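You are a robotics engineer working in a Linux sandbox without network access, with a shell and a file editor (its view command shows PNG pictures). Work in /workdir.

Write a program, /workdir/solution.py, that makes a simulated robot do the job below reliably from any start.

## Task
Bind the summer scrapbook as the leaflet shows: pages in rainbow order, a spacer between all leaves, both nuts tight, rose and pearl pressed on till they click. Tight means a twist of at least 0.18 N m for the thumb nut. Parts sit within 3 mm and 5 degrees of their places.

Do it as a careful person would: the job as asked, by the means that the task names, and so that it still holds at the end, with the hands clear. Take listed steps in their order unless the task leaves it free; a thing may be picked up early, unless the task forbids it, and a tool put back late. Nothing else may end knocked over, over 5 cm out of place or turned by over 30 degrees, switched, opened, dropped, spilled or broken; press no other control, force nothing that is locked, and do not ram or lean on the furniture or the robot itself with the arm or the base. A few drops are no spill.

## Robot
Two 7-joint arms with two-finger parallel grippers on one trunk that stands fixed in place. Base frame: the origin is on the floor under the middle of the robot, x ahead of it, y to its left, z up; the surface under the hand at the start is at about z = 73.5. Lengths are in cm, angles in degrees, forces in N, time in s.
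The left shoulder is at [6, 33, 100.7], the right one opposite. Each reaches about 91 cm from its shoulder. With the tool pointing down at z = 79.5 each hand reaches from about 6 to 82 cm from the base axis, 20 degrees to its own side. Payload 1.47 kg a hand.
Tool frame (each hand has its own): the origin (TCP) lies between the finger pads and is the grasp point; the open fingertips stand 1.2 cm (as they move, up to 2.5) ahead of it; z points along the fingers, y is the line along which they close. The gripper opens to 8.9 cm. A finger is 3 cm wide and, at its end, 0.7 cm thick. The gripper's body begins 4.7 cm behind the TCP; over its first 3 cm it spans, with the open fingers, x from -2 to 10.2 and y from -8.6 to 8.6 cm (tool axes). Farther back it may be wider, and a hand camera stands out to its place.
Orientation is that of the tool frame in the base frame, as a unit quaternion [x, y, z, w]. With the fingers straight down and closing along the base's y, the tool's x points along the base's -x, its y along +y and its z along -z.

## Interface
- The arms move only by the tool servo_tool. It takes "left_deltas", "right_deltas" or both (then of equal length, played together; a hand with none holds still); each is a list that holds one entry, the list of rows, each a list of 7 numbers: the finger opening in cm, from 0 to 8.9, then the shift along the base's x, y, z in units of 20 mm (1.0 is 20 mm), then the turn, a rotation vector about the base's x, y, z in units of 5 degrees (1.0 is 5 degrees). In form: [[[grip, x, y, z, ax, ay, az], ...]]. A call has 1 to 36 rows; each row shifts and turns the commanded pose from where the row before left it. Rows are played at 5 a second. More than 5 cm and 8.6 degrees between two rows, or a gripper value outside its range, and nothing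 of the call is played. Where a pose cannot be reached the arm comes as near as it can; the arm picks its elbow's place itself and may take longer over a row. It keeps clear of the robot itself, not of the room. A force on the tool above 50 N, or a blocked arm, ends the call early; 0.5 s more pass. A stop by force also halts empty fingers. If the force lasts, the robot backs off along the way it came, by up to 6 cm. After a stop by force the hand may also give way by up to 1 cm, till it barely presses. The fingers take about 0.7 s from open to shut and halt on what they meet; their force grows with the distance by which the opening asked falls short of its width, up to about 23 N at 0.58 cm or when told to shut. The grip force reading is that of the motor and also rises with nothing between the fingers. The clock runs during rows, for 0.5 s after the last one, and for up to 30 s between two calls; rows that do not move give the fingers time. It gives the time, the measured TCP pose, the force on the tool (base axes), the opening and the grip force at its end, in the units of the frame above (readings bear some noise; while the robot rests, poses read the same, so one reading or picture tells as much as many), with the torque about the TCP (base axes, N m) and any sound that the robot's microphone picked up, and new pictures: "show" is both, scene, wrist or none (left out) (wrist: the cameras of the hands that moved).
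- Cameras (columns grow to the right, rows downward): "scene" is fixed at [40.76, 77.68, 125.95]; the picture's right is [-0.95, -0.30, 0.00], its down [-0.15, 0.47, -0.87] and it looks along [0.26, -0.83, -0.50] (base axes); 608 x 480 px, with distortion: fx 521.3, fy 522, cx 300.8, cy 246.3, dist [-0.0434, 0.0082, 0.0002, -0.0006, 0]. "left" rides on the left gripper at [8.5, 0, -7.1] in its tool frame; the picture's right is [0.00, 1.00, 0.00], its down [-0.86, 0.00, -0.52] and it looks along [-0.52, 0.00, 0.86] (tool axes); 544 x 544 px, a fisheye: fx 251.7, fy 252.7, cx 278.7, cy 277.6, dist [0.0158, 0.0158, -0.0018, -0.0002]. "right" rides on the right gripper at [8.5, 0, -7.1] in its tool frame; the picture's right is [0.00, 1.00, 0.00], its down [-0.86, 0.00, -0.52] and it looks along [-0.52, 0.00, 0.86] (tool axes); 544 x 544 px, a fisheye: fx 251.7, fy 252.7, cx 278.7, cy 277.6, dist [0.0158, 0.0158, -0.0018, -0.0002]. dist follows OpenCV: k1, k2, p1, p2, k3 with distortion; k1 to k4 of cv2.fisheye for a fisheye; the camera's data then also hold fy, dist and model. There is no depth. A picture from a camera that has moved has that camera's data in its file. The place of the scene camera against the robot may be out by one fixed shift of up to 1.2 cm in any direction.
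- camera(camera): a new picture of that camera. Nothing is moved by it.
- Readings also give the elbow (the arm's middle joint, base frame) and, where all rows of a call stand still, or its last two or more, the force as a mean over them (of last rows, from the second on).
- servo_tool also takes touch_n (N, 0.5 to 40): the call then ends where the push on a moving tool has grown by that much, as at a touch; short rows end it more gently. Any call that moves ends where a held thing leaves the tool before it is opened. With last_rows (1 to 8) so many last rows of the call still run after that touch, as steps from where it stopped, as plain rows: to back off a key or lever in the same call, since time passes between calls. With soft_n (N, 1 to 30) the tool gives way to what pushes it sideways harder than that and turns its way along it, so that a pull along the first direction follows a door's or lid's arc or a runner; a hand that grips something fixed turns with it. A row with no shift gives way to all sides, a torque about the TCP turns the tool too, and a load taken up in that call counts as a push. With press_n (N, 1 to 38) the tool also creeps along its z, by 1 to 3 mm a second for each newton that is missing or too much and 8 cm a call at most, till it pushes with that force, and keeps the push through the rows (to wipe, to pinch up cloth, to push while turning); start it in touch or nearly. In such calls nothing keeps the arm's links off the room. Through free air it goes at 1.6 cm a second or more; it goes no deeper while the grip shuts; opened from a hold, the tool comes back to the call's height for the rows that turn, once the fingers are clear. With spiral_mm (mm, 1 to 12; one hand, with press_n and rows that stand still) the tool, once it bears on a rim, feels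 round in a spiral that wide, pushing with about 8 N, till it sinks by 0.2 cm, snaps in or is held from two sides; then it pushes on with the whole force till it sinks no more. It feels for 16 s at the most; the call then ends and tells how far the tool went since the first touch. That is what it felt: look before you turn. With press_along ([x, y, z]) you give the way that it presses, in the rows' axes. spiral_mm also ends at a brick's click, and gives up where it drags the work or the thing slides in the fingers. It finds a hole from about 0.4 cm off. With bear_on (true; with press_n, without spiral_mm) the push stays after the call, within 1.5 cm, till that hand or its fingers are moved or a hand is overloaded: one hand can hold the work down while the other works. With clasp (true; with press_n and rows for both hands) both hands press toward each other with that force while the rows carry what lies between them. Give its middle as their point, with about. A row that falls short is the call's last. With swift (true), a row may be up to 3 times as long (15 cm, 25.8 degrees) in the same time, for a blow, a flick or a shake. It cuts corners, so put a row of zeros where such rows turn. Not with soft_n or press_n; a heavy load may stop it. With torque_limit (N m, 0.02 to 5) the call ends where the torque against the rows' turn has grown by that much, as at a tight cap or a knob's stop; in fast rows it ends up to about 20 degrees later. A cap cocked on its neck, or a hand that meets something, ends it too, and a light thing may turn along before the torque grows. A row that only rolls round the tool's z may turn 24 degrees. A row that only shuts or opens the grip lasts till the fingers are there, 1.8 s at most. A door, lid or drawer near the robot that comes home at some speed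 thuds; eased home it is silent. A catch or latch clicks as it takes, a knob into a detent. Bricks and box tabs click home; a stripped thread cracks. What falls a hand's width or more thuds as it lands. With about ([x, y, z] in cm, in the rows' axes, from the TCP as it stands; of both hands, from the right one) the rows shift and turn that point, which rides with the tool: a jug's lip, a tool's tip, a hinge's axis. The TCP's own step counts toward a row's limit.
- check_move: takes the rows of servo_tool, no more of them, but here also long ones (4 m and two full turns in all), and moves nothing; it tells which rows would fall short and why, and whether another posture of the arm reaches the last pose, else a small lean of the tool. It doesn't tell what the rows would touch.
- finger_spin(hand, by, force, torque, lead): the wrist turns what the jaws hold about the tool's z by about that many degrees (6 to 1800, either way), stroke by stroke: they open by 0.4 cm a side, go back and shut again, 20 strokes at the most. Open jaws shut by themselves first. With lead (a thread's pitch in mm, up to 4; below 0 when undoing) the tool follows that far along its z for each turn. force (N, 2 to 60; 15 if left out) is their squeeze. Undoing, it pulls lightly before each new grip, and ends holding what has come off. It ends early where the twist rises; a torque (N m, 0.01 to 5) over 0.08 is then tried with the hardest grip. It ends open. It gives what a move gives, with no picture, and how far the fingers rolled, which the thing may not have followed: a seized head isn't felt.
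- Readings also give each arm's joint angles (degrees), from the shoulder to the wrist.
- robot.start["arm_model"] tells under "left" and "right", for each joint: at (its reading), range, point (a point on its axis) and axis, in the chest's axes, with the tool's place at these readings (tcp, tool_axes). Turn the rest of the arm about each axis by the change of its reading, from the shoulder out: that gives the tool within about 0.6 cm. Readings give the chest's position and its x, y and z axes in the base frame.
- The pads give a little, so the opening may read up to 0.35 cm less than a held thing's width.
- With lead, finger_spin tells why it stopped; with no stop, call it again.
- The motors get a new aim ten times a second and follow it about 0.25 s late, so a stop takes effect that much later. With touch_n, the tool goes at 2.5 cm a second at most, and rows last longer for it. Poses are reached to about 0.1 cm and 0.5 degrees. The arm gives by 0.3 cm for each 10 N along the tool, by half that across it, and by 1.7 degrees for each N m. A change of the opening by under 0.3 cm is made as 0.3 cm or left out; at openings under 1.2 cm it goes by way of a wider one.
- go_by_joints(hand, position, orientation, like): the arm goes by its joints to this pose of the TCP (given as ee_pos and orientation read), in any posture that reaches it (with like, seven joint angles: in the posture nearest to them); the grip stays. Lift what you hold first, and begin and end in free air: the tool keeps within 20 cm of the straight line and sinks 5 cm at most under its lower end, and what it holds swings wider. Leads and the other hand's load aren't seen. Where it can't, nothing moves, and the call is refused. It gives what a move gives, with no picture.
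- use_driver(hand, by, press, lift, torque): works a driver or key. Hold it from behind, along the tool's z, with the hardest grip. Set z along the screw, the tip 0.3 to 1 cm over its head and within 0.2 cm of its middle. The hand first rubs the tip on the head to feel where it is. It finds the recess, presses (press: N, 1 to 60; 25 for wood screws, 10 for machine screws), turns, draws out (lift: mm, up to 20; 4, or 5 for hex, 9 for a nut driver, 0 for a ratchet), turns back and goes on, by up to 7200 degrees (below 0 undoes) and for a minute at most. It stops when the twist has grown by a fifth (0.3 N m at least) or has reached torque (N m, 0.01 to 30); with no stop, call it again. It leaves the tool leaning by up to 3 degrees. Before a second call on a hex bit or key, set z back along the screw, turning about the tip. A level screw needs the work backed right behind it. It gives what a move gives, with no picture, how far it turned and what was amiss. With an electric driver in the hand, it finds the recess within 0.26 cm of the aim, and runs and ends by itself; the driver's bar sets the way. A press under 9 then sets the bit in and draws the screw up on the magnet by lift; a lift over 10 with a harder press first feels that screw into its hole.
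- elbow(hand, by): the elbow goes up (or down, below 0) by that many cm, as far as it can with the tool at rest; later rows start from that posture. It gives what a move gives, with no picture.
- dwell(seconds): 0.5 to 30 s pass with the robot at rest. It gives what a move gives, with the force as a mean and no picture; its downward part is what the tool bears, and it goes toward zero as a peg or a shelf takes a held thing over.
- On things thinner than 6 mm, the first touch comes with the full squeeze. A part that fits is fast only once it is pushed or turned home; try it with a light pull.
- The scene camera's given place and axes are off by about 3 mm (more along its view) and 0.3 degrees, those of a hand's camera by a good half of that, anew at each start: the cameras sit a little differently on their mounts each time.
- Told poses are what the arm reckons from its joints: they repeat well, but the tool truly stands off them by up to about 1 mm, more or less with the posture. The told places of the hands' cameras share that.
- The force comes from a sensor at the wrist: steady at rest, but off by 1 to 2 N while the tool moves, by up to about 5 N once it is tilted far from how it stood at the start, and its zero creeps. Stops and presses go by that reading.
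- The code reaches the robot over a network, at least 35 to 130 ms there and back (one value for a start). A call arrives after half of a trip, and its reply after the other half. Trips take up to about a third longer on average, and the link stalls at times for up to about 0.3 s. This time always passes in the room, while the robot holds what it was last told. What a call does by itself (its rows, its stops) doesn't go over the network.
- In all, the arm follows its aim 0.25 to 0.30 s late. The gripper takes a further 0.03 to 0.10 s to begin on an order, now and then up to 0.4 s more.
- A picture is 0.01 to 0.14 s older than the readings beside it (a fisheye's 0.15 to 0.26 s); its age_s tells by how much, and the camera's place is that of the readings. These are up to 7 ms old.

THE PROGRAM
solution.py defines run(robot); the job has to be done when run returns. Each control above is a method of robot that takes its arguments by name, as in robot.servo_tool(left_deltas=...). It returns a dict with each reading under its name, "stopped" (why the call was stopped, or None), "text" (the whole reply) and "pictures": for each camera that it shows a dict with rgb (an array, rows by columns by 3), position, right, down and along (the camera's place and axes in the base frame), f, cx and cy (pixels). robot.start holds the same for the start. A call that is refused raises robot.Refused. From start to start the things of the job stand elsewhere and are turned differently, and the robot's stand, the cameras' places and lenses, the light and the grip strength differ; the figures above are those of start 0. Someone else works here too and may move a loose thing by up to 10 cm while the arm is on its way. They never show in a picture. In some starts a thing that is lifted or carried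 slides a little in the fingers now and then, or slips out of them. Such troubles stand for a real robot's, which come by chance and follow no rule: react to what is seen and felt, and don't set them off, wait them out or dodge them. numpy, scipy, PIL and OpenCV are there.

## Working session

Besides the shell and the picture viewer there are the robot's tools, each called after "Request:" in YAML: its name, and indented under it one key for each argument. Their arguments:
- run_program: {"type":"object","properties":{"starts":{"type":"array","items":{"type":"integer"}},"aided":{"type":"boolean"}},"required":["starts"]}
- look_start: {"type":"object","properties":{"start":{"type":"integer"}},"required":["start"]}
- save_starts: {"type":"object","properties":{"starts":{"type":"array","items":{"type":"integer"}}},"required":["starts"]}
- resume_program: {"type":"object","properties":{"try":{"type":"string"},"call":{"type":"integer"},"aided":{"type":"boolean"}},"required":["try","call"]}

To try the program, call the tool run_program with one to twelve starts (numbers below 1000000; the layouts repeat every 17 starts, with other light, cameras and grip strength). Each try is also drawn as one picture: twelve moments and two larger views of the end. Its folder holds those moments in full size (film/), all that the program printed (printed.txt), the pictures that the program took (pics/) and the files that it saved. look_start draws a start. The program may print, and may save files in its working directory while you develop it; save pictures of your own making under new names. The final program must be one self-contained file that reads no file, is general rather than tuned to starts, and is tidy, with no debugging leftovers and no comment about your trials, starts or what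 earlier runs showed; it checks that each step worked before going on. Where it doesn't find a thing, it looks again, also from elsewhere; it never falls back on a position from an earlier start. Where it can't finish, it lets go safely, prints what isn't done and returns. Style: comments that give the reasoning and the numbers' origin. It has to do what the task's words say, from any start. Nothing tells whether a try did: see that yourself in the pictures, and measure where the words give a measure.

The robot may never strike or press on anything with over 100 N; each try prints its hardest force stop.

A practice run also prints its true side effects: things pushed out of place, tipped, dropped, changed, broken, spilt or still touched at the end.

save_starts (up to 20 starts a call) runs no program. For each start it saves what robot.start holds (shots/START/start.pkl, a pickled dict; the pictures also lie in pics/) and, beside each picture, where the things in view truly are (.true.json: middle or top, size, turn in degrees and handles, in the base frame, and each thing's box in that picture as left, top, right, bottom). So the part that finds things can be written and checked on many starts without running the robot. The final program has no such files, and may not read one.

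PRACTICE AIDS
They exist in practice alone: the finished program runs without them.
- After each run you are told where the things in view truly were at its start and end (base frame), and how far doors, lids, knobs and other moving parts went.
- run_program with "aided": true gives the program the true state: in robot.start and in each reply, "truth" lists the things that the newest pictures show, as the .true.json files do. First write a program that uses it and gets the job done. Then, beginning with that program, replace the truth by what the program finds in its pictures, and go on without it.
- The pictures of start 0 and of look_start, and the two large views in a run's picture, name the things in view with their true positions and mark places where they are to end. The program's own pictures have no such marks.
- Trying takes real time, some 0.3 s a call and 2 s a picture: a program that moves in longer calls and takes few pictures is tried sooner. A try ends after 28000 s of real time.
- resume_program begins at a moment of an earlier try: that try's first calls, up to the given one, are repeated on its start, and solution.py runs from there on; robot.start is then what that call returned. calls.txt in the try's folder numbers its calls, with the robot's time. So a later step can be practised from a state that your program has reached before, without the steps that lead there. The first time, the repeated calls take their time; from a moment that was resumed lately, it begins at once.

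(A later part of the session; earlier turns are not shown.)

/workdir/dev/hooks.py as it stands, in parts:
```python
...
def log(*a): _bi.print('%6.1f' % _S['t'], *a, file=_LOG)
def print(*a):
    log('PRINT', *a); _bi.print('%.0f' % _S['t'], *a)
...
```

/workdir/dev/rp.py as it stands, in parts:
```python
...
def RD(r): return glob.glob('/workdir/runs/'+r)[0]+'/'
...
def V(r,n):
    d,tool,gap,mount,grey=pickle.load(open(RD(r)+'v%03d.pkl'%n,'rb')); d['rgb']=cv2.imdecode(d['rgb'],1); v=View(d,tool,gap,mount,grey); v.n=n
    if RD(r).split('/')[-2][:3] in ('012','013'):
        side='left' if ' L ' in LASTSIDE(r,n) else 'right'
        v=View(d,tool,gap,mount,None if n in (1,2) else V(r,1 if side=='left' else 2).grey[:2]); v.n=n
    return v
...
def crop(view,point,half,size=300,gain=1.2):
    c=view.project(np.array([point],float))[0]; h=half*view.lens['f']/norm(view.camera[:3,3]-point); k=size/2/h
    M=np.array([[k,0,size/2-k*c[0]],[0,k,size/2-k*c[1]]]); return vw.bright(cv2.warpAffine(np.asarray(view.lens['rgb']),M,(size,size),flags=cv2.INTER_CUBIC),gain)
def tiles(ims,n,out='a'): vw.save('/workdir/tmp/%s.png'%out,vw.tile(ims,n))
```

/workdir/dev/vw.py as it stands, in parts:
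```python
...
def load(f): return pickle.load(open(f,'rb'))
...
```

```bash
cd /workdir/dev; sed -n '/===== 20/,$p' ../runs/045_start151/log.txt | grep -v "look v\|None" | head -60 | cut -c1-235
```

```text
1814.3 ===== 20 put_on rose
1814.3     spot rose 2 ['[ 80.9 -31.4  75. ] 0.82'] 0.0s
1814.3     spot rose 3 ['[ 80.7 -31.8  75. ] 0.83'] 0.0s
1814.3   hold direct_hold<arm_for_lead rose right w 2.52 cost 193.2+0.6 CRAMPED from [ 80.18 -32.35  77.31] [  13.  -13. -135.] to [63.89 -7.44 83.57] [-16.   9.  60.] tilt 0>0 0.1s
1817.1 #976 R command<move  [ 74.26 -31.91  86.73] rv[0.1 0. ] yaw 1.3 e[ 11.06 -28.83   0.04][  0.1   0.2 -62. ] F [-0.5, 0.0, 0.0] Tz -0.02 gap 8.89 0.0   
1818.3 #978 R command<move  [ 76.22 -32.05  86.7 ] rv[0.1 0. ] yaw 0.8 e[ 1.98 -0.13 -0.02][ 0.1  0.  -0.3] F [0.0, 0.0, 0.0] Tz -0.01 gap 8.89 0.1   
1820.0 #980 R command<move  [ 74.31 -23.03  86.68] rv[-0.1 -0.1] yaw 8.1 e[-1.91  9.   -0.03][-0.2 -0.1  7.3] F [0.1, -0.2, -0.2] Tz -0.01 gap 8.89 0.1   
1822.0 #982 R command<move  [ 67.08 -31.88  86.74] rv[  0.5 -24.8] yaw 1.4 e[-7.23 -8.85  0.04][  2.1 -24.7  -6.7] F [-0.3, 0.2, -0.1] Tz -0.02 gap 8.89 0.1   
1824.1 #984 R command<move  [ 74.22 -40.86  86.69] rv[ 0.1 -0.1] yaw -6.7 e[ 7.17 -8.97 -0.04][ 1.3 24.8 -7.7] F [-0.1, -0.1, 0.0] Tz -0.02 gap 8.89 0.0   
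1824.1     spot rose 243 ['[ 80.8 -31.6  73.8] 0.75'] 0.0s
1824.1   identify rose [243, 244, 245, 246, 247] [ 80.8 -31.6  73.8] FOUND [ 80.85 -31.56  74.59] t38 s0.86 w0.86 m0.73 1.5s
1824.1   hold righting_hold<fetch rose right w 2.57 cost 43.3+0.4  from [ 80.32 -31.39  76.48] [-11. -34. -18.] to [ 60.64 -32.09  77.  ] [  9.  -2. -21.] tilt 38>0 0.1s
1828.3 #986 R command<move  [ 80.33 -31.41  86.75] rv[-11.1 -34. ] yaw -18.1 e[6.08 9.44 0.05][ -7.7 -34.9 -11.2] F [-0.1, -0.2, -0.3] Tz 0.0 gap 3.67 0.1   
1831.9 #987 R command<feel  [ 80.32 -31.4   79.39] rv[-11.2 -34.3] yaw -18.3 e[-0.01 -0.   -7.34][ 0.  -0.2 -0.1] F [-0.1, -0.1, -0.1] Tz 0.01 gap 3.67 0.1   
1831.9     fit267 rose last_look<pick_up [248] [ 81.14 -31.9   73.94] rv[-20.6 -31.7] yaw 9.6 d [-0.11 -0.08 -0.04] [0.1 0.1 0.2] sup 0.63 weak 0.63 vis 1.00 paint 0.35
1836.7 #989 R command<pick_up  [ 80.42 -31.39  76.64] rv[-11.3 -34.4] yaw -18.2 e[ 0.09 -0.   -2.68][-0.1 -0.2  0. ] F [0.6, -0.2, 1.4] Tz 0.02 gap 3.67 0.1   
1838.6 #990 R command<grip  [ 80.32 -31.29  76.47] rv[-11.4 -34.4] yaw -18.1 e[-0.01  0.1   0.02][-0.2 -0.2 -0. ] F [-0.4, 0.0, 0.5] Tz 0.02 gap 2.42 21.4   
1840.6 #991 R command<move  [ 80.29 -31.4   86.75] rv[-11.4 -34.4] yaw -18.1 e[-0.04 -0.01 10.3 ][-0.2 -0.2 -0. ] F [-0.4, -0.1, -0.2] Tz 0.01 gap 2.42 21.2   
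1842.2 #992 R command<move  [ 80.33 -31.39  86.72] rv[ 5.5 -7.7] yaw -21.4 e[ 0.02  0.   -0.01][17.5 26.5 -0.3] F [-0.5, -0.1, 0.0] Tz -0.02 gap 2.42 21.0   
1843.5 #993 R command<move  [ 80.11 -31.33  86.71] rv[ 6.9 -5.6] yaw -20.9 e[-0.2   0.06 -0.02][1.5 2.3 0.2] F [-0.3, -0.1, 0.1] Tz -0.02 gap 4.1 0.1  {'heard': 'thud'} OUT-OF-REACH
1844.7 #994 R command<move  [ 80.11 -31.33  86.69] rv[ 6.9 -5.7] yaw -21.1 e[-0.2   0.06 -0.04][-1.8 -3.1 -0.1] F [-0.3, -0.3, 0.1] Tz -0.02 gap 1.76 0.1   
1844.7 INJECT rose [ 80.11 -31.33  86.72]
1844.7   RELEASE rose [19.63  0.67  9.65 -1.83 -3.11 -0.08] [-0.3 -0.3  0.1]
1845.9 #995 R command<grip  [ 80.11 -31.34  86.69] rv[ 6.9 -5.7] yaw -21.1 e[-0.2   0.05 -0.04][-1.8 -3.1 -0.1] F [-0.3, -0.3, 0.1] Tz -0.01 gap 3.16 0.0   
1847.4 #996 R command<move  [ 80.02 -31.36  87.7 ] rv[ 6.9 -5.7] yaw -21.1 e[-0.29  0.03  0.97][-1.8 -3.1 -0.1] F [-0.2, 0.0, 0.0] Tz -0.02 gap 3.16 0.0   
1848.2 #997 R command<move  [ 80.02 -31.37  87.69] rv[ 6.9 -5.7] yaw -21.1 e[ 0.   -0.01 -0.01][0. 0. 0.] F [-0.2, 0.0, -0.1] Tz -0.02 gap 3.16 0.0   OUT-OF-REACH
1848.2 PRINT the right hand did not arrive: it fell short
1849.9 #998 R command<move  [ 73.18 -31.06  86.74] rv[0.2 0. ] yaw 1.6 e[-6.84  0.31 -0.95][-7.7  4.2 22.5] F [-0.3, 0.1, 0.1] Tz -0.01 gap 8.85 0.0   
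1851.2 #1000 R command<move  [ 76.22 -31.19  86.73] rv[0.2 0. ] yaw 1.6 e[ 3.03 -0.11  0.  ][ 0.1  0.  -0. ] F [-0.4, -0.3, -0.1] Tz -0.01 gap 8.85 0.0   
1852.8 #1002 R command<move  [ 73.28 -22.18  86.68] rv[ 0.  -0.1] yaw 8.8 e[-2.93  9.02 -0.04][-0.1 -0.1  7.3] F [0.0, -0.1, 0.2] Tz -0.01 gap 8.85 0.1   
1854.8 #1004 R command<move  [ 65.99 -31.06  86.69] rv[  0.9 -24.7] yaw 2.0 e[-7.3  -8.86 -0.01][  2.4 -24.6  -6.9] F [-0.3, -0.4, -0.1] Tz 0.01 gap 8.85 0.1   
1856.9 #1006 R command<move  [ 73.24 -39.98  86.76] rv[-0.2 -0.1] yaw -6.0 e[ 7.25 -8.94  0.06][ 0.6 24.7 -7.8] F [-0.3, 0.0, 0.0] Tz -0.02 gap 8.85 0.1   
1861.4 #1008 R command<send_home  [ 39.88 -51.98  99.44] rv[-0.1 -0.2] yaw 0.0 e[-33.35 -11.99  12.7 ][-0.  -0.2  5.9] F [0.2, -0.2, 0.4] Tz -0.01 gap 8.85 0.2   
1862.5 #1009 R command<park go_by_joints [ 40.04 -51.95  99.48] rv[-0.2  0.1] yaw -0.0  F [-0.4, 0.0, -0.3] Tz -0.01 gap 8.85 0.1   
1865.9 #1010 L command<move  [62.04  4.51 97.54] rv[-0.2  0.2] yaw -0.1 e[ 22.1  -47.47  -1.94][-0.5  0.1  0.2] F [0.4, -0.5, -0.8] Tz -0.01 gap 8.89 0.0   
1868.1 #1012 L command<move  [62.07 29.59 97.55] rv[ 0.  -0.1] yaw 0.1 e[ 0.03 25.06  0.01][ 0.1 -0.2  0.2] F [0.4, -0.1, -0.8] Tz -0.01 gap 8.89 0.1   
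1870.6 #1014 L command<send_home  [39.92 52.07 99.48] rv[-0.1 -0.2] yaw 0.0 e[-22.13  22.5    1.94][-0.1 -0.2 -0.1] F [0.7, -0.4, -0.8] Tz -0.01 gap 8.89 0.1   
1871.5 #1015 L command<park go_by_joints [40.   52.03 99.5 ] rv[ 0.1 -0.1] yaw 0.1  F [0.5, -0.2, -0.7] Tz 0.01 gap 8.89 0.0   
1874.2 #1016 R command<move  [ 61.94 -21.52  97.48] rv[ 0.3 -0.1] yaw -0.1 e[21.9  30.43 -2.  ][ 0.6 -0.2 -0.1] F [-0.2, -0.1, -0.1] Tz -0.02 gap 8.85 0.2   
1876.5 #1018 R command<move  [ 61.97 -46.58  97.5 ] rv[ 0.3 -0.1] yaw -0.1 e[  0.   -25.06   0.03][ 0.2 -0.1 -0.1] F [-0.6, 0.1, -0.1] Tz -0.02 gap 8.85 0.1   
1879.4 #1020 R command<move  [54.   -7.48 97.43] rv[0.1 0. ] yaw 0.1 e[-7.98 39.07 -0.05][-0.1  0.1  0.2] F [-0.3, 0.0, -0.2] Tz -0.02 gap 8.85 0.0   
1882.5 #1022 R command<send_home  [ 39.96 -52.03  99.48] rv[-0.1  0.1] yaw 0.2 e[-14.04 -44.53   2.03][-0.2  0.1  0.2] F [-0.5, 0.1, -0.1] Tz -0.03 gap 8.85 0.0   
1883.3 #1023 R command<park go_by_joints [ 39.98 -52.    99.48] rv[-0.3  0.1] yaw 0.1  F [-0.3, -0.3, -0.4] Tz -0.02 gap 8.85 0.0   
1886.0 #1024 L command<move  [54.06 17.5  97.56] rv[-0.3 -0. ] yaw 0.0 e[ 14.06 -34.53  -1.94][-0.5  0.1 -0.1] F [0.4, -0.3, -0.5] Tz -0.02 gap 8.89 0.0   
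1888.7 #1026 L command<send_home  [39.93 52.07 99.53] rv[-0.1  0. ] yaw -0.2 e[-14.12  34.54   1.98][ 0.1  0.  -0.2] F [0.4, -0.1, -0.6] Tz -0.03 gap 8.89 0.1   
1889.5 #1027 L command<park go_by_joints [39.98 52.08 99.55] rv[ 0.1 -0. ] yaw -0.1  F [0.3, -0.1, -0.5] Tz -0.02 gap 8.89 0.0   
1891.7 #1028 R command<move  [ 54.01 -33.49  97.48] rv[ 0.2 -0.1] yaw -0.0 e[14.03 18.51 -2.  ][ 0.6 -0.2 -0.1] F [-0.2, -0.2, 0.2] Tz -0.02 gap 8.85 0.0   
1893.9 #1030 R command<move  [ 54.01 -58.55  97.48] rv[ 0.2 -0.1] yaw -0.0 e[  0.01 -25.04   0.01][ 0.1 -0.1 -0. ] F [-0.4, 0.1, -0.2] Tz -0.02 gap 8.85 0.0   
1896.4 #1032 R command<send_home  [ 40.14 -52.06  99.55] rv[ 0.2 -0.1] yaw -0.0 e[-13.87   6.48   2.08][ 0.1 -0.1 -0. ] F [-0.5, 0.0, -0.2] Tz -0.02 gap 8.85 0.1   
1898.0 #1033 R command<park go_by_joints [ 39.99 -51.97  99.51] rv[ 0.2 -0.1] yaw -0.0  F [-0.4, 0.0, -0.2] Tz -0.02 gap 8.85 0.0   
1901.0 #1034 L command<move  [66.02 16.43 97.5 ] rv[ 0.1 -0. ] yaw -0.1 e[ 26.04 -35.65  -2.05][0. 0. 0.] F [0.5, -0.4, -0.5] Tz -0.02 gap 8.89 0.1   
1903.2 #1036 L command<move  [66.06 41.53 97.47] rv[ 0. -0.] yaw 0.3 e[ 0.04 25.04 -0.04][-0.1 -0.   0.4] F [0.6, 0.0, -0.4] Tz -0.03 gap 8.89 0.1   
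1906.2 #1038 L command<send_home  [40.15 52.06 99.58] rv[-0.1  0.1] yaw -0.1 e[-25.9   10.52   2.08][-0.1  0.1 -0.3] F [0.3, -0.4, -0.2] Tz -0.01 gap 8.89 0.0   
1907.9 #1039 L command<park go_by_joints [39.96 52.06 99.48] rv[-0.1  0.1] yaw -0.2  F [0.4, 0.2, -0.6] Tz -0.01 gap 8.89 0.1   
1911.3 #1040 R command<move  [65.98 -9.49 97.46] rv[-0.2  0.2] yaw -0.1 e[25.99 42.48 -2.05][-0.5  0.3 -0.1] F [-0.6, -0.2, -0.1] Tz -0.02 gap 8.85 0.0   
1913.5 #1042 R command<move  [ 66.   -34.6   97.46] rv[-0.1  0.1] yaw -0.0 e[  0.01 -25.09  -0.  ][0.  0.  0.1] F [-0.5, 0.1, -0.1] Tz -0.02 gap 8.85 0.2   
1913.5     spot rose 265 ['[ 87.3 -25.1  74.8] 0.58', '[ 87.6 -24.9  74. ] 0.61', '[ 86.7 -25.5  76. ] 0.57'] 0.2s
1913.5   hold direct_hold<arm_for_lead rose right w 2.52 cost 84.2+0.1  from [ 86.52 -24.86  76.34] [  0. -27.  -0.] to [62.53 -8.67 83.64] [ 14. -23.  30.] tilt 0>0 0.0s
1915.7 #1044 R command<move  [ 76.28 -26.16  86.8 ] rv[ 0.  -0.3] yaw 5.5 e[ 10.28   8.4  -10.66][ 0.1 -0.4  5.5] F [-0.5, 0.1, 0.2] Tz -0.02 gap 8.85 0.0   
1917.0 #1046 R command<move  [ 76.19 -26.82  86.67] rv[-0.1  0.3] yaw 5.0 e[-0.06 -0.65 -0.09][-0.1  0.5 -0.5] F [-0.3, 0.0, -0.2] Tz -0.02 gap 8.85 0.1   
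```

```bash
cd /workdir/dev && awk '$1>765 && $1<1330' ../runs/045_start142/log.txt | grep "PRINT\|FOUND\|hold \|=====\|push_clear\|50 N\|above" | cut -c1-215 | grep -v "direct_hold" | head -70
```

```text
 766.1 #422 R command<move  [ 67.55 -56.18  86.82] rv[0.  0.1] yaw -0.5 e[0.03 0.02 9.04][0.  0.1 0.1] F [0.0, -0.1, 0.1] Tz 0.02 gap 1.6 20.6  {'stops so far': '1, the hardest at 50 N'} 
 767.9 #423 R command<move  [ 63.97 -41.93  86.84] rv[0.  0.1] yaw -0.5 e[-3.58 14.26  0.03][ 0.1 -0.   0. ] F [0.0, -0.2, 0.3] Tz 0.02 gap 1.6 20.5  {'stops so far': '1, the hardest at 50 N'} 
 769.2 #424 R command<move  [ 63.26 -39.17  86.81] rv[0.  0.1] yaw -0.5 e[-0.65  2.85 -0.  ][ 0.1 -0.   0.1] F [-0.1, -0.2, 0.3] Tz 0.02 gap 3.12 0.1  {'stops so far': '1, the hardest at 50 N'} 
 770.5 #425 R command<move  [ 63.25 -39.16  86.81] rv[0.  0.1] yaw -0.5 e[ 0.07  0.03 -0.  ][ 0.1 -0.   0.1] F [0.0, -0.3, 0.2] Tz 0.02 gap 0.84 0.0  {'stops so far': '1, the hardest at 50 N'} 
 770.5 PRINT the right hand did not arrive: the held thing left the tool (injected)
 771.7 #426 R command<grip  [ 63.25 -39.16  86.81] rv[0.  0.1] yaw -0.5 e[ 0.07  0.03 -0.  ][ 0.1 -0.   0.1] F [-0.1, -0.4, 0.1] Tz 0.02 gap 2.24 0.1  {'stops so far': '1, the hardest at 50 N'} 
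 773.1 #427 R command<move  [ 63.28 -39.19  87.78] rv[0.  0.1] yaw -0.5 e[ 0.1  -0.    0.97][ 0.1 -0.   0.1] F [-0.2, -0.1, 0.1] Tz 0.02 gap 2.24 0.0  {'stops so far': '1, the hardest at 50 N'} 
 775.3 #428 R command<move  [ 58.38 -15.74  86.8 ] rv[ 0. -0.] yaw 17.9 e[-4.85 23.45 -1.  ][ 0.1 -0.1 18.4] F [0.0, -0.3, 0.3] Tz 0.02 gap 8.88 0.0  {'stops so far': '1, the hardest at 50 N'} 
 776.9 #430 R command<move  [ 60.08 -20.52  86.82] rv[ 0. -0.] yaw 13.1 e[ 1.7  -4.77  0.02][-0.  0. -5.] F [0.0, -0.2, 0.3] Tz 0.02 gap 8.88 0.0  {'stops so far': '1, the hardest at 50 N'} 
 778.5 #432 R command<move  [ 68.07 -20.31  86.82] rv[-0.1 -0. ] yaw 11.6 e[7.97 0.21 0.01][-0.1 -0.  -1.5] F [-0.1, -0.3, 0.1] Tz 0.02 gap 8.88 0.0  {'stops so far': '1, the hardest at 50 N'} 
 780.3 #434 R command<move  [ 60.43 -11.72  86.77] rv[ 0. -0.] yaw 21.0 e[-7.64  8.59 -0.05][0.1 0.  9.4] F [-0.1, -0.3, 0.4] Tz 0.02 gap 8.88 0.1  {'stops so far': '1, the hardest at 50 N'} 
 783.0 #436 R command<move  [ 52.96 -19.87  86.87] rv[  6.6 -24.1] yaw 15.7 e[-7.49 -8.16  0.08][  7.7 -23.7  -5.4] F [-0.8, -0.3, -0.4] Tz 0.04 gap 8.88 0.0  {'stops so far': '1, the hardest at 50 N'} 
 786.0 #438 R command<move  [ 59.88 -29.22  86.77] rv[ 0.2 -0.1] yaw 4.5 e[ 6.97 -9.35 -0.07][ -4.   24.6 -11. ] F [-0.1, 0.2, 0.2] Tz 0.01 gap 8.88 0.1  {'stops so far': '1, the hardest at 50 N'} 
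 788.1 #440 R command<move  [ 56.77 -38.28  86.85] rv[ 0.2 -0.2] yaw -6.1 e[-3.12 -9.07  0.06][  0.1  -0.2 -10.3] F [-0.1, -0.1, -0.1] Tz 0.01 gap 8.88 0.0  {'stops so far': '1, the hardest at 50 N'} 
 789.6 #442 R command<move  [ 64.7  -38.32  86.81] rv[-0.3  0. ] yaw -5.5 e[ 7.94 -0.04 -0.02][-0.5  0.1  0.5] F [0.2, -0.2, 0.2] Tz 0.02 gap 8.88 0.0  {'stops so far': '1, the hardest at 50 N'} 
 791.4 #444 R command<move  [ 56.71 -29.71  86.77] rv[0.1 0.2] yaw 3.9 e[-8.01  8.64 -0.04][0.3 0.2 9.3] F [0.1, -0.1, 0.4] Tz 0.02 gap 8.88 0.0  {'stops so far': '1, the hardest at 50 N'} 
 793.6 #446 R command<move  [ 49.53 -38.6   86.87] rv[ -2.9 -24.8] yaw -7.2 e[-7.19 -8.89  0.08][ -0.6 -25.1 -10.8] F [-0.7, -0.3, -0.8] Tz 0.05 gap 8.88 0.0  {'stops so far': '1, the hardest at 50 N'} 
 795.8 #448 R command<move  [ 57.05 -46.93  86.78] rv[ 0. -0.] yaw -15.2 e[ 7.51 -8.35 -0.06][ 4.8 24.6 -7.8] F [0.2, -0.3, 0.0] Tz 0.02 gap 8.88 0.0  {'stops so far': '1, the hardest at 50 N'} 
 795.8   identify spacer [135, 136, 137, 138, 139] [ 63.7 -42.9  75. ] FOUND [ 63.74 -42.86  75.01] t4 s0.81 w0.78 m0.73 0.6s
 795.8   identify spacer [135, 136, 137, 138, 139] [ 63.8 -43.   74.9] FOUND [ 63.74 -42.86  75.01] t4 s0.81 w0.78 m0.73 0.7s
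 795.8   hold righting_hold<fetch spacer right w 1.64 cost 124.2+0.3 CRAMPED from [ 59.84 -42.85  76.81] [-0.  0. -1.] to [ 56.6  -51.48  76.82] [ 4.  0. -1.] tilt 4>0 0.1s
 805.0 #450 R command<move  [ 59.82 -42.84  86.79] rv[-0.  -0.1] yaw -0.5 e[ 2.79  4.09 -0.  ][-0.  -0.1 14.8] F [0.0, -0.2, 0.4] Tz 0.01 gap 2.68 0.1  {'stops so far': '1, the hardest at 50 N'} 
 809.0 #451 R command<feel  [ 59.92 -42.83  78.48] rv[-0.  -0.1] yaw -0.6 e[ 0.09  0.01 -8.32][ 0.  -0.1 -0. ] F [0.3, -0.3, 0.4] Tz 0.02 gap 2.68 0.0  {'stops so far': '1, the hardest at 50 N'} 
 812.3 #453 R command<pick_up  [ 59.88 -43.08  77.47] rv[4.5 0.2] yaw -0.9 e[ 0.04 -0.24 -0.98][ 4.5  0.2 -0.3] F [-0.1, -0.5, 1.1] Tz 0.02 gap 2.68 0.0 STOP stopped in row 12 (right hand): the force on the tool cha
 812.3 PRINT the fingers do not get down beside the spacer
 814.3 #454 R command<move  [ 56.71 -38.15  86.78] rv[-0.3  0.1] yaw -5.8 e[-3.17  4.93  9.31][-4.8  0.1 -4.9] F [0.1, -0.3, 0.1] Tz 0.02 gap 8.88 0.0  {'stops so far': '1, the hardest at 50 N'} 
 815.9 #456 R command<move  [ 64.7  -38.34  86.77] rv[-0.5 -0.1] yaw -5.3 e[ 7.97 -0.12 -0.03][-0.3 -0.2  0.6] F [0.3, -0.2, 0.3] Tz 0.02 gap 8.88 0.0  {'stops so far': '1, the hardest at 50 N'} 
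 817.6 #458 R command<move  [ 56.75 -29.74  86.83] rv[ 0.2 -0.1] yaw 3.9 e[-7.97  8.62  0.04][ 0.5 -0.1  9.2] F [0.1, -0.1, 0.2] Tz 0.02 gap 8.88 0.0  {'stops so far': '1, the hardest at 50 N'} 
 820.0 #460 R command<move  [ 49.53 -38.53  86.77] rv[ -2.9 -24.6] yaw -7.5 e[-7.21 -8.8  -0.05][ -0.6 -24.7 -11. ] F [-0.4, -0.2, -0.5] Tz 0.05 gap 8.88 0.0  {'stops so far': '1, the hardest at 50 N'} 
 822.2 #462 R command<move  [ 57.   -46.93  86.82] rv[ 0.1 -0. ] yaw -15.2 e[ 7.46 -8.38  0.03][ 4.8 24.4 -7.7] F [0.2, 0.0, 0.3] Tz 0.02 gap 8.88 0.1  {'stops so far': '1, the hardest at 50 N'} 
 822.2   identify spacer [141, 142, 143, 144, 145] [ 63.7 -43.   75.1] FOUND [ 63.74 -43.01  75.03] t2 s0.84 w0.81 m0.75 0.6s
 822.2   identify spacer [141, 142, 143, 144, 145] [ 63.7 -43.1  74.9] FOUND [ 63.74 -43.01  75.03] t2 s0.84 w0.81 m0.75 0.6s
 822.2   hold righting_hold<fetch spacer right w 1.60 cost 152.0+0.3 CRAMPED from [ 61.51 -42.91  77.27] [ 1. 18. -2.] to [ 58.26 -51.41  77.24] [ 1. 18. -2.] tilt 0>0 0.1s
 830.9 #464 R command<move  [ 63.05 -42.94  86.79] rv[-0.1  0.1] yaw -2.6 e[ 6.05  3.98 -0.02][-0.2  0.1 12.6] F [0.1, -0.1, 0.4] Tz 0.02 gap 2.68 0.0  {'stops so far': '1, the hardest at 50 N'} 
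 834.9 #465 R command<feel  [ 63.05 -43.01  78.4 ] rv[-0.1  0.1] yaw -2.2 e[ 0.01 -0.05 -8.4 ][-0.1  0.1  0.3] F [0.0, -0.4, 0.2] Tz 0.02 gap 2.68 0.1  {'stops so far': '1, the hardest at 50 N'} 
 837.3 #467 R command<pick_up  [ 63.   -43.    77.91] rv[-0.2  0.1] yaw -2.2 e[-0.04 -0.02 -0.48][-0.2  0.1  0.2] F [-0.3, -0.6, 2.2] Tz 0.03 gap 2.68 0.5 STOP stopped in row 8 (right hand): the force on the tool ch
 837.3 PRINT the fingers do not get down beside the spacer
 839.1 #468 R command<move  [ 56.78 -38.33  86.72] rv[-0.  -0.1] yaw -6.0 e[-6.22  4.67  8.81][ 0.2 -0.2 -3.8] F [0.2, 0.0, 0.3] Tz 0.01 gap 8.88 0.1  {'stops so far': '1, the hardest at 50 N'} 
 840.7 #470 R command<move  [ 64.76 -38.34  86.78] rv[-0.  -0.1] yaw -5.3 e[ 8.   -0.04  0.02][-0.  -0.1  0.7] F [0.0, -0.3, 0.2] Tz 0.01 gap 8.88 0.1  {'stops so far': '1, the hardest at 50 N'} 
 842.5 #472 R command<move  [ 56.71 -29.74  86.81] rv[ 0.  -0.2] yaw 3.4 e[-8.04  8.62  0.02][-0.  -0.2  8.7] F [0.0, -0.3, 0.4] Tz 0.02 gap 8.88 0.0  {'stops so far': '1, the hardest at 50 N'} 
 844.7 #474 R command<move  [ 49.54 -38.54  86.81] rv[ -3.  -24.8] yaw -7.1 e[-7.18 -8.81 -0.  ][ -0.7 -24.9 -10.5] F [-0.8, -0.3, -0.6] Tz 0.06 gap 8.88 0.1  {'stops so far': '1, the hardest at 50 N'} 
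 846.8 #476 R command<move  [ 57.02 -46.94  86.75] rv[-0.1 -0.1] yaw -15.4 e[ 7.48 -8.39 -0.06][ 4.8 24.4 -8.1] F [-0.1, -0.2, 0.1] Tz 0.02 gap 8.88 0.0  {'stops so far': '1, the hardest at 50 N'} 
 846.8   identify spacer [147, 148, 149, 150, 151] [ 63.7 -43.1  75. ] FOUND [ 63.7  -43.05  74.99] t2 s0.90 w0.87 m0.82 0.6s
 846.8   hold righting_hold<fetch spacer right w 1.60 cost 158.0+0.3 CRAMPED from [ 61.72 -42.94  77.29] [ 1. 24. -3.] to [ 58.47 -51.19  77.29] [ 1. 24. -3.] tilt 0>0 0.1s
 855.7 #478 R command<move  [ 61.76 -42.92  86.89] rv[ 1.5 24.1] yaw -3.1 e[4.75 4.01 0.11][ 4.1 23.9 12. ] F [0.7, -0.2, 1.2] Tz -0.01 gap 2.68 0.1  {'stops so far': '1, the hardest at 50 N'} 
 859.7 #479 R command<feel  [ 61.74 -42.96  78.68] rv[ 1.5 24.1] yaw -3.3 e[-0.   -0.03 -8.17][ 0.   0.1 -0.2] F [0.9, -0.3, 1.4] Tz -0.01 gap 2.68 0.2  {'stops so far': '1, the hardest at 50 N'} 
 862.4 #481 R command<pick_up  [ 61.74 -42.89  77.92] rv[ 1.6 24.1] yaw -3.2 e[ 0.02  0.05 -0.82][ 0.2  0.1 -0.3] F [0.6, -0.1, 2.1] Tz 0.0 gap 2.68 0.0 STOP stopped in row 9 (right hand): the force on the tool chan
 862.4 PRINT the fingers do not get down beside the spacer
 864.6 #482 R command<move  [ 56.73 -38.28  86.84] rv[-0.3  0. ] yaw -5.7 e[-5.01  4.61  8.92][ -2.5 -24.   -2.3] F [0.3, -0.2, 0.0] Tz 0.02 gap 8.84 0.2  {'stops so far': '1, the hardest at 50 N'} 
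 866.2 #484 R command<move  [ 64.73 -38.38  86.75] rv[-0.5 -0.1] yaw -5.2 e[ 7.99 -0.1  -0.08][-0.3 -0.1  0.7] F [0.2, -0.2, 0.4] Tz 0.02 gap 8.84 0.1  {'stops so far': '1, the hardest at 50 N'} 
 868.0 #486 R command<move  [ 56.7  -29.67  86.81] rv[ 0.  -0.1] yaw 3.6 e[-8.03  8.72  0.03][ 0.2 -0.   8.7] F [0.2, -0.4, 0.2] Tz 0.02 gap 8.84 0.1  {'stops so far': '1, the hardest at 50 N'} 
 870.1 #488 R command<move  [ 49.56 -38.59  86.81] rv[ -2.9 -25.1] yaw -7.0 e[-7.15 -8.9   0.  ][ -0.6 -25.2 -10.4] F [-0.6, -0.1, -0.6] Tz 0.05 gap 8.84 0.1  {'stops so far': '1, the hardest at 50 N'} 
 872.5 #490 R command<move  [ 57.01 -46.99  86.79] rv[ 0. -0.] yaw -15.3 e[ 7.46 -8.41 -0.02][ 4.8 24.7 -8.1] F [-0.1, -0.1, 0.3] Tz 0.01 gap 8.84 0.1  {'stops so far': '1, the hardest at 50 N'} 
 872.5   identify spacer [153, 154, 155, 156, 157] [ 63.8 -43.1  75.1] FOUND [ 63.73 -43.05  75.03] t6 s0.84 w0.80 m0.77 0.7s
 872.5   identify spacer [153, 154, 155, 156, 157] [ 63.7 -43.1  75. ] FOUND [ 63.74 -43.05  75.03] t6 s0.84 w0.80 m0.77 0.6s
 872.5   hold push_clear<fetch spacer right w 0.00 cost 143.4+0.1 CRAMPED from [ 70.33 -43.43  76.85] [-0.  0. -3.] to [ 66.83 -43.23  76.85] [-0.  0. -3.] tilt 6>6 0.0s
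 872.5   hold push_clear<fetch spacer right w 0.00 cost 331.6+0.1 CRAMPED from [ 63.85 -41.    76.85] [-0.  0. -3.] to [ 63.65 -44.5   76.85] [-0.  0. -3.] tilt 6>6 0.0s
 872.5   hold push_clear<fetch spacer right w 0.00 cost 131.2+0.1  from [ 57.15 -42.68  76.85] [-0.  0. -3.] to [ 60.64 -42.88  76.85] [-0.  0. -3.] tilt 6>6 0.0s
 872.5   hold push_clear<fetch spacer right w 0.00 cost 331.2+1.4 CRAMPED from [ 63.58 -45.85  76.85] [ -0.   0. -93.] to [ 63.77 -42.35  76.85] [ -0.   0. -93.] tilt 6>6 0.0s
 880.9 #492 R command<move  [ 57.17 -42.64  86.8 ] rv[-0.  -0.1] yaw -3.1 e[0.16 4.32 0.  ][-0.  -0.1 12.2] F [0.2, -0.6, 0.3] Tz 0.02 gap 0.0 20.0  {'stops so far': '1, the hardest at 50 N'} 
 884.9 #493 R command<feel  [ 57.14 -42.61  78.43] rv[-0.  -0.1] yaw -3.1 e[-0.02  0.05 -8.37][-0.  -0.1  0.1] F [-0.1, -0.3, 0.2] Tz 0.01 gap 0.0 20.3  {'stops so far': '1, the hardest at 50 N'} 
 888.5 #494 R command<feel  [ 57.16 -42.62  76.96] rv[-0.  -0.1] yaw -3.1 e[ 0.01  0.06 -1.44][-0.  -0.1  0.1] F [-0.1, -0.3, 0.2] Tz 0.02 gap 0.0 20.9  {'stops so far': '1, the hardest at 50 N'} 
 890.2 #495 R command<push_clear  [ 57.98 -42.75  76.92] rv[-0.  -0.1] yaw -3.1 e[ 0.83 -0.07  0.02][-0.  -0.1  0.1] F [0.1, -0.2, 0.2] Tz 0.02 gap 0.0 20.9 STOP stopped in row 5 (right hand): the force on the tool 
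 892.0 #496 R command<move  [ 57.96 -42.76  86.81] rv[-0.1  0.3] yaw -3.2 e[-0.02 -0.01  9.89][-0.1  0.5 -0.1] F [0.1, 0.0, 0.3] Tz 0.01 gap 0.0 20.8  {'stops so far': '1, the hardest at 50 N'} 
 893.2 #497 R command<move  [ 60.89 -41.82  86.8 ] rv[0.  0.1] yaw -9.6 e[ 2.92  0.93 -0.01][ 0.1 -0.  -6.5] F [-0.1, -0.2, 0.1] Tz 0.02 gap 8.88 0.0  {'stops so far': '1, the hardest at 50 N'} 
 894.8 #499 R command<move  [ 68.75 -42.    86.8 ] rv[ 0. -0.] yaw -8.3 e[ 7.89 -0.14 -0.  ][-0.  -0.1  1.2] F [0.1, -0.1, 0.2] Tz 0.01 gap 8.88 0.1  {'stops so far': '1, the hardest at 50 N'} 
 896.6 #501 R command<move  [ 60.75 -33.25  86.81] rv[ 0.  -0.1] yaw 0.0 e[-8.03  8.77  0.01][-0.  -0.1  8.2] F [0.3, -0.5, 0.4] Tz 0.02 gap 8.88 0.1  {'stops so far': '1, the hardest at 50 N'} 
 898.8 #503 R command<move  [ 53.64 -42.37  86.81] rv[ -4.5 -24.4] yaw -11.0 e[-7.1  -9.14 -0.  ][ -2.2 -24.7 -10.6] F [-0.8, -0.2, -0.6] Tz 0.05 gap 8.88 0.0  {'stops so far': '1, the hardest at 50 N'} 
 900.8 #505 R command<move  [ 61.14 -50.69  86.81] rv[-0.  -0.1] yaw -17.6 e[ 7.51 -8.33 -0.  ][ 6.1 24.1 -6.5] F [-0.2, -0.1, 0.0] Tz 0.01 gap 8.88 0.1  {'stops so far': '1, the hardest at 50 N'} 
 900.8   identify spacer [158, 159, 160, 161, 162] [ 64.4 -43.1  75. ] FOUND [ 64.43 -43.05  74.93] t6 s0.89 w0.86 m0.80 0.6s
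```

```bash
cd /workdir/dev && grep -m1 -B7 -A3 "stops so far" ../runs/045_start142/log.txt | cut -c1-260; echo; awk '$1>880 && $1<1330' ../runs/045_start142/log.txt | grep "PRINT\|FOUND\|=====\|<push_clear\|righting" | sed "s/{'stops.*//" | cut -c1-150 | uniq -w 30; echo; sed -n '/===== 20/,$p' ../runs/045_start151/log.txt | grep "identify\|spot rose" | cut -c1-160; python - <<'E'
from rp import *
r='045_start151'
for n in (249,266):
    t=pickle.load(open(RD(r)+'t%03d.pkl'%n,'rb')); print([ (x.get('name'),x.get('middle')) for x in t if 'rose' in str(x) or 'leaflet' in str(x)] if t else t)
tiles([crop(V(r,n),np.array([87.4,-25,74.5]),7,260) for n in (266,267,268,269,270)]+[crop(V('045_start142',n),np.array([64.5,-43,75]),9,260) for n in (135,158,181,204,215)],5)
E
```

```text
 288.5   hold direct_hold<fetch orange page right w 7.00 cost 0.3+0.2  from [ 53.53 -36.54  77.42] [ 0. -0. -1.] to [ 66.48 -19.99  78.23] [ 0. -0.  0.] tilt 0>0 0.0s
 290.1 #158 R command<move  [ 53.5  -36.58  86.75] rv[ 0.1 -0.1] yaw -0.7 e[ 8.69 -2.13 -0.04][ 0.1 -0.1  1.4] F [0.0, 0.1, 0.1] Tz 0.0 gap 8.08 0.1   
 293.9 #159 R command<feel  [ 53.5  -36.56  78.86] rv[-0.  -0.1] yaw -0.7 e[-0.02  0.   -7.92][-0.1 -0.1 -0. ] F [-0.3, 0.3, 0.4] Tz 0.0 gap 8.08 0.0   
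 293.9   look v053 look<last_look
 293.9     fit47 orange page last_look<pick_up [53] [ 53.63 -29.61  75.53] rv[ 0.1 -0.3] yaw -0.7 d [ 0.02  0.03 -0.06] [ 0.1 -0.3 -0.1] sup 1.00 weak 1.00 vis 0.80 paint 0.81
 293.9     fit48 orange page last_look<pick_up [52, 53] [ 53.61 -29.63  75.53] rv[ 0.2 -0.3] yaw -0.6 d [ 0.01  0.02 -0.06] [ 0.2 -0.3 -0. ] sup 1.00 weak 1.00 vis 0.90 paint 0.85
 296.9 #161 R command<pick_up  [ 53.5  -36.54  77.44] rv[-0.  -0.1] yaw -0.7 e[-0.03  0.   -1.44][ 0.  -0.1 -0.1] F [0.0, 0.1, 0.3] Tz 0.01 gap 8.08 0.1   
 297.9 #162 R command<grip  [ 53.5  -36.53  77.44] rv[ 0.1 -0.1] yaw -0.7 e[-0.04 -0.01  0.01][ 0.1 -0.1 -0.1] F [0.0, 0.3, -0.2] Tz 0.0 gap 7.0 20.0 STOP stopped in row 1 (right hand): the force on the tool passed its limit at 50 N (the readings are from afte
 299.9 #163 R command<move  [ 53.51 -36.54  86.86] rv[ 0.2 -0.1] yaw -0.6 e[ 0.01 -0.01  9.42][ 0.1 -0.   0.1] F [-0.1, -0.3, -0.1] Tz -0.01 gap 7.0 27.7  {'stops so far': '1, the hardest at 50 N'} 
 302.3 #164 R command<move  [ 57.03 -16.61  86.86] rv[0.1 0. ] yaw 0.2 e[ 3.53 19.92  0.03][-0.1  0.1  0.9] F [-0.3, -0.2, -0.1] Tz -0.01 gap 7.0 27.9  {'stops so far': '1, the hardest at 50 N'} 
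 302.3   look v054 look_past<sight_goal

 890.2 #495 R command<push_clear  [ 57.98 -42.75  76.92] rv[-0.  -0.1] yaw -3.1 e[ 0.83 -0.07  0.02][-0.  -0.1  0.1] F [0.1, -0.2, 0.2] Tz 0.02 gap 0.
 900.8   identify spacer [158, 159, 160, 161, 162] [ 64.4 -43.1  75. ] FOUND [ 64.43 -43.05  74.93] t6 s0.89 w0.86 m0.80 0.6s
 900.8   hold righting_hold<fetch spacer right w 1.66 cost 137.0+0.3 CRAMPED from [ 60.54 -42.82  76.75] [-0.  0. -3.] to [ 56.8  -50.62  76.8 ] [-6. 
 916.2 PRINT the fingers do not get down beside the spacer
 925.7   identify spacer [164, 165, 166, 167, 168] [ 64.4 -43.1  75.1] FOUND [ 64.44 -43.07  75.04] t4 s0.85 w0.81 m0.76 0.6s
 925.7   hold righting_hold<fetch spacer right w 1.64 cost 159.7+0.3 CRAMPED from [ 62.22 -42.93  77.18] [ 1. 18. -4.] to [ 58.23 -51.32  77.14] [ 5. 
 940.4 PRINT the fingers do not get down beside the spacer
 949.4   identify spacer [170, 171, 172, 173, 174] [ 64.5 -43.1  75.1] FOUND [ 64.46 -43.07  75.06] t2 s0.83 w0.81 m0.74 0.6s
 949.4   hold righting_hold<fetch spacer right w 1.60 cost 154.6+0.3 CRAMPED from [ 61.59 -42.86  77.35] [ 2. 24. -4.] to [ 57.59 -51.11  77.29] [ 2. 
 965.4 PRINT the fingers do not get down beside the spacer
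 975.0   identify spacer [176, 177, 178, 179, 180] [ 64.4 -43.1  75.1] FOUND [ 64.43 -43.12  75.  ] t1 s0.85 w0.82 m0.78 0.6s
 994.1 #552 R command<push_clear  [ 69.72 -43.62  77.32] rv[-0.1 -0.2] yaw -4.6 e[-1.29  0.03  0.37][-0.1 -0.2  0. ] F [-1.2, 0.1, 2.2] Tz 0.0 gap 0.0
1005.3   identify spacer [181, 182, 183, 184, 185] [ 63.5 -43.1  75.1] FOUND [ 63.47 -43.13  75.04] t0 s0.96 w0.95 m0.91 0.6s
1005.3   hold righting_hold<fetch spacer right w 1.60 cost 120.2+0.2 CRAMPED from [ 59.58 -42.8   76.94] [ 0. -0. -5.] to [ 56.83 -50.55  76.9 ] [ 0. 
1019.1 PRINT the fingers do not get down beside the spacer
1028.6   identify spacer [187, 188, 189, 190, 191] [ 63.5 -43.2  75.1] FOUND [ 63.47 -43.17  75.03] t1 s0.97 w0.96 m0.93 0.6s
1028.6   hold righting_hold<fetch spacer right w 1.60 cost 120.2+0.2 CRAMPED from [ 59.59 -42.81  76.93] [-0. -0. -5.] to [ 56.84 -50.81  76.9 ] [-0. 
1044.1 PRINT the fingers do not get down beside the spacer
1053.8   identify spacer [193, 194, 195, 196, 197] [ 63.5 -43.3  75. ] FOUND [ 63.45 -43.28  75.02] t1 s0.97 w0.96 m0.92 0.6s
1053.8   hold righting_hold<fetch spacer right w 1.60 cost 147.9+0.2 CRAMPED from [ 61.48 -43.03  77.31] [ 3. 24. -7.] to [ 58.73 -50.78  77.29] [ 3. 
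1068.2 PRINT the fingers do not get down beside the spacer
1093.9   identify spacer [204, 205, 206, 207, 208] [ 63.5 -43.2  75.2] FOUND [ 63.46 -43.21  74.99] t1 s0.85 w0.81 m0.80 0.6s
1116.2 #620 R command<push_clear  [ 63.57 -42.6   77.67] rv[ 0.1 -0.2] yaw -97.3 e[ 0.43  3.4  -0.  ][-0.1  0.  -0. ] F [-0.5, -1.1, 1.4] Tz 0.01 gap 
1129.3   identify spacer [209, 210, 211, 212, 213] [ 63.6 -42.5  75.1] FOUND [ 63.63 -42.49  74.98] t3 s1.00 w0.98 m0.96 0.6s
1129.3   hold righting_hold<fetch spacer right w 1.60 cost 122.9+0.1 CRAMPED from [ 59.81 -41.67  76.88] [  0.  -0. -12.] to [ 56.81 -50.42  76.9 ] [ 
1144.3 PRINT the fingers do not get down beside the spacer
1153.8   identify spacer [215, 216, 217, 218, 219] [ 63.5 -42.5  74.8] FOUND [ 63.59 -42.53  75.01] t1 s0.96 w0.95 m0.93 0.6s
1153.8   hold righting_hold<fetch spacer right w 1.60 cost 142.0+0.1 CRAMPED from [ 61.76 -42.1   77.17] [  3.  12. -13.] to [ 58.76 -50.85  77.16] [ 
1168.2 PRINT the fingers do not get down beside the spacer
1177.7   identify spacer [221, 222, 223, 224, 225] [ 63.5 -42.5  74.9] FOUND [ 63.51 -42.48  74.95] t4 s0.82 w0.80 m0.77 0.6s
1177.7   hold righting_hold<fetch spacer right w 1.63 cost 150.0+0.1 CRAMPED from [ 61.58 -42.01  77.16] [  5.  23. -13.] to [ 58.62 -50.38  77.21] [ 
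1193.9 PRINT the fingers do not get down beside the spacer
1204.0   identify spacer [227, 228, 229, 230, 231] [ 63.5 -42.5  74.9] FOUND [ 63.47 -42.47  74.92] t1 s0.80 w0.78 m0.75 0.6s
1224.8 #678 R command<push_clear  [ 66.44 -43.24  77.09] rv[ 0.1 -0. ] yaw -13.7 e[-3.47  0.75 -0.  ][0. 0. 0.] F [0.0, 0.3, 0.0] Tz 0.02 gap 0.0 22.5
1236.0   identify spacer [232, 233, 234, 235, 236] [ 60.5 -41.8  74.8] FOUND [ 60.52 -41.84  74.98] t8 s0.77 w0.73 m0.73 0.6s
1236.0   hold righting_hold<fetch spacer right w 1.67 cost 9.2+0.1  from [ 58.2  -41.23  76.74] [  0.   0. -14.] to [ 58.27 -50.23  76.75] [ -8.   2. 
1280.1   identify spacer [238, 239, 240, 241, 242] [ 60.3 -51.2  74.7] FOUND [ 60.5  -51.22  74.95] t6 s0.90 w0.85 m0.84 0.5s
1326.4 ===== 13 put_on front cover

1814.3     spot rose 2 ['[ 80.9 -31.4  75. ] 0.82'] 0.0s
1814.3     spot rose 3 ['[ 80.7 -31.8  75. ] 0.83'] 0.0s
1824.1     spot rose 243 ['[ 80.8 -31.6  73.8] 0.75'] 0.0s
1824.1   identify rose [243, 244, 245, 246, 247] [ 80.8 -31.6  73.8] FOUND [ 80.85 -31.56  74.59] t38 s0.86 w0.86 m0.73 1.5s
1856.9   identify rose [249, 250, 251, 252, 253] [ 87.2 -25.4  75.1] None 1.6s
1913.5     spot rose 265 ['[ 87.3 -25.1  74.8] 0.58', '[ 87.6 -24.9  74. ] 0.61', '[ 86.7 -25.5  76. ] 0.57'] 0.2s
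1922.3   identify rose [266, 267, 268, 269, 270] [ 87.3 -25.2  74.7] None 1.7s
2010.2   identify rose [306, 307, 308, 309, 310] [ 87.6 -25.   74.4] FOUND [ 87.63 -24.95  74.4 ] t27 s0.89 w0.93 m0.83 1.5s
2020.4   identify rose [311, 312, 313, 314, 315] [ 87.6 -25.   74.4] None 1.5s
2041.0   identify rose [321, 322, 323, 324, 325] [ 85.2 -37.6  83.9] None 1.6s
[]
[]
```

View /workdir/tmp/a.png

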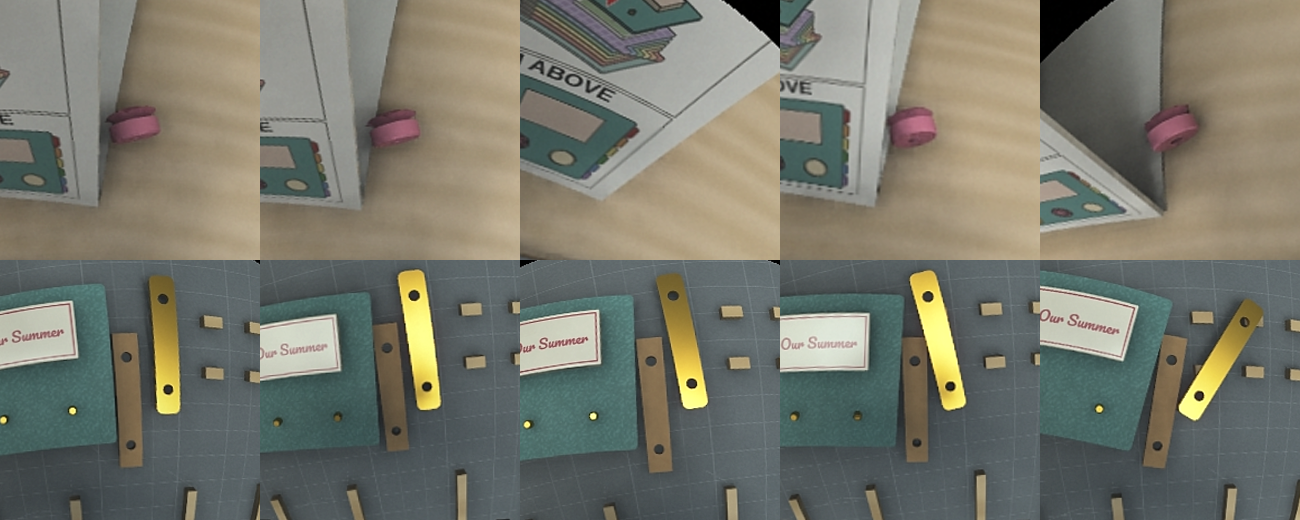

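```bash
cd /workdir/runs && grep -l "passed its limit" */log.txt; grep -h "passed its limit" */log.txt | cut -c1-330; grep -h "passed its limit" 045_start142/calls.txt | cut -c1-600; sed -n '160,164p' 045_start142/calls.txt | cut -c1-400; python - <<'E'
import glob,re,numpy as np,pickle
print(pickle.load(open('/workdir/runs/045_start142/state_3.pkl','rb'))['offsets'])
F=[]
for f in glob.glob('/workdir/runs/04[45]*/log.txt'):
    L=open(f).read().splitlines()
    for a,b in zip(L,L[1:]):
        if 'command<pick_up' in a and 'command<grip' in b:
            g=float(re.search(r'gap (\S+)',b).group(1))
            fz=lambda l:float(re.search(r'F \[\S+ \S+ (\S+)\]',l).group(1))
            if g>6: F.append((fz(b)-fz(a),'STOP' in a))
F=np.array(F); print(len(F),np.percentile(F[:,0],[0,10,50,90,99,100]),F[:,1].mean())
E
```

```text
024_start23/log.txt
029_start39/log.txt
045_start142/log.txt
1326.4 #322 R press_home<g  [ 64.3  -21.84  84.7 ] rv[ 0.2 -0.8] yaw -0.0 e[ 0.03  0.11 -0.43][0. 0. 0.] F [-1.4, -0.6, 4.5] Tz 0.0 gap 0.0 21.2 STOP stopped in row 8 (right hand): the force on the tool passed its limit at 50 N (the readings are from after the {'stops so far': '1, the hardest at 50 N'} 
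 560.7 #29 L move<_drop  [61.14 19.23 81.45] rv[14.6 85.2] yaw 167.2 e[0.14 0.23 0.55][0.4 3.5 0.3] F [2.2, -4.6, -0.3] Tz 0.39 gap 2.52 27.1 STOP stopped in row 3 (left hand): the force on the tool passed its limit at 90 N (the readings are from after the  {'stops so far': '1, the hardest at 90 N'} 
 560.7 PRINT the left hand was stopped: stopped in row 3 (left hand): the force on the tool passed its limit at 90 N (the readings are from after the stop); the commanded pose is now the measured one
 297.9 #162 R command<grip  [ 53.5  -36.53  77.44] rv[ 0.1 -0.1] yaw -0.7 e[-0.04 -0.01  0.01][ 0.1 -0.1 -0.1] F [0.0, 0.3, -0.2] Tz 0.0 gap 7.0 20.0 STOP stopped in row 1 (right hand): the force on the tool passed its limit at 50 N (the readings are from after the {'stops so far': '1, the hardest at 50 N'} 
160 294.0 s camera
161 296.9 s servo_tool
162 297.9 s servo_tool
163 299.9 s servo_tool
164 302.3 s servo_tool
[array([ 0.09856638, -0.1595806 ,  0.06177994]), array([ 2.25722898e-05, -2.77117024e-05, -5.81571013e-02])]
168 [-0.5   -0.03   0.4    3.23   4.531  6.2  ] 0.0
```

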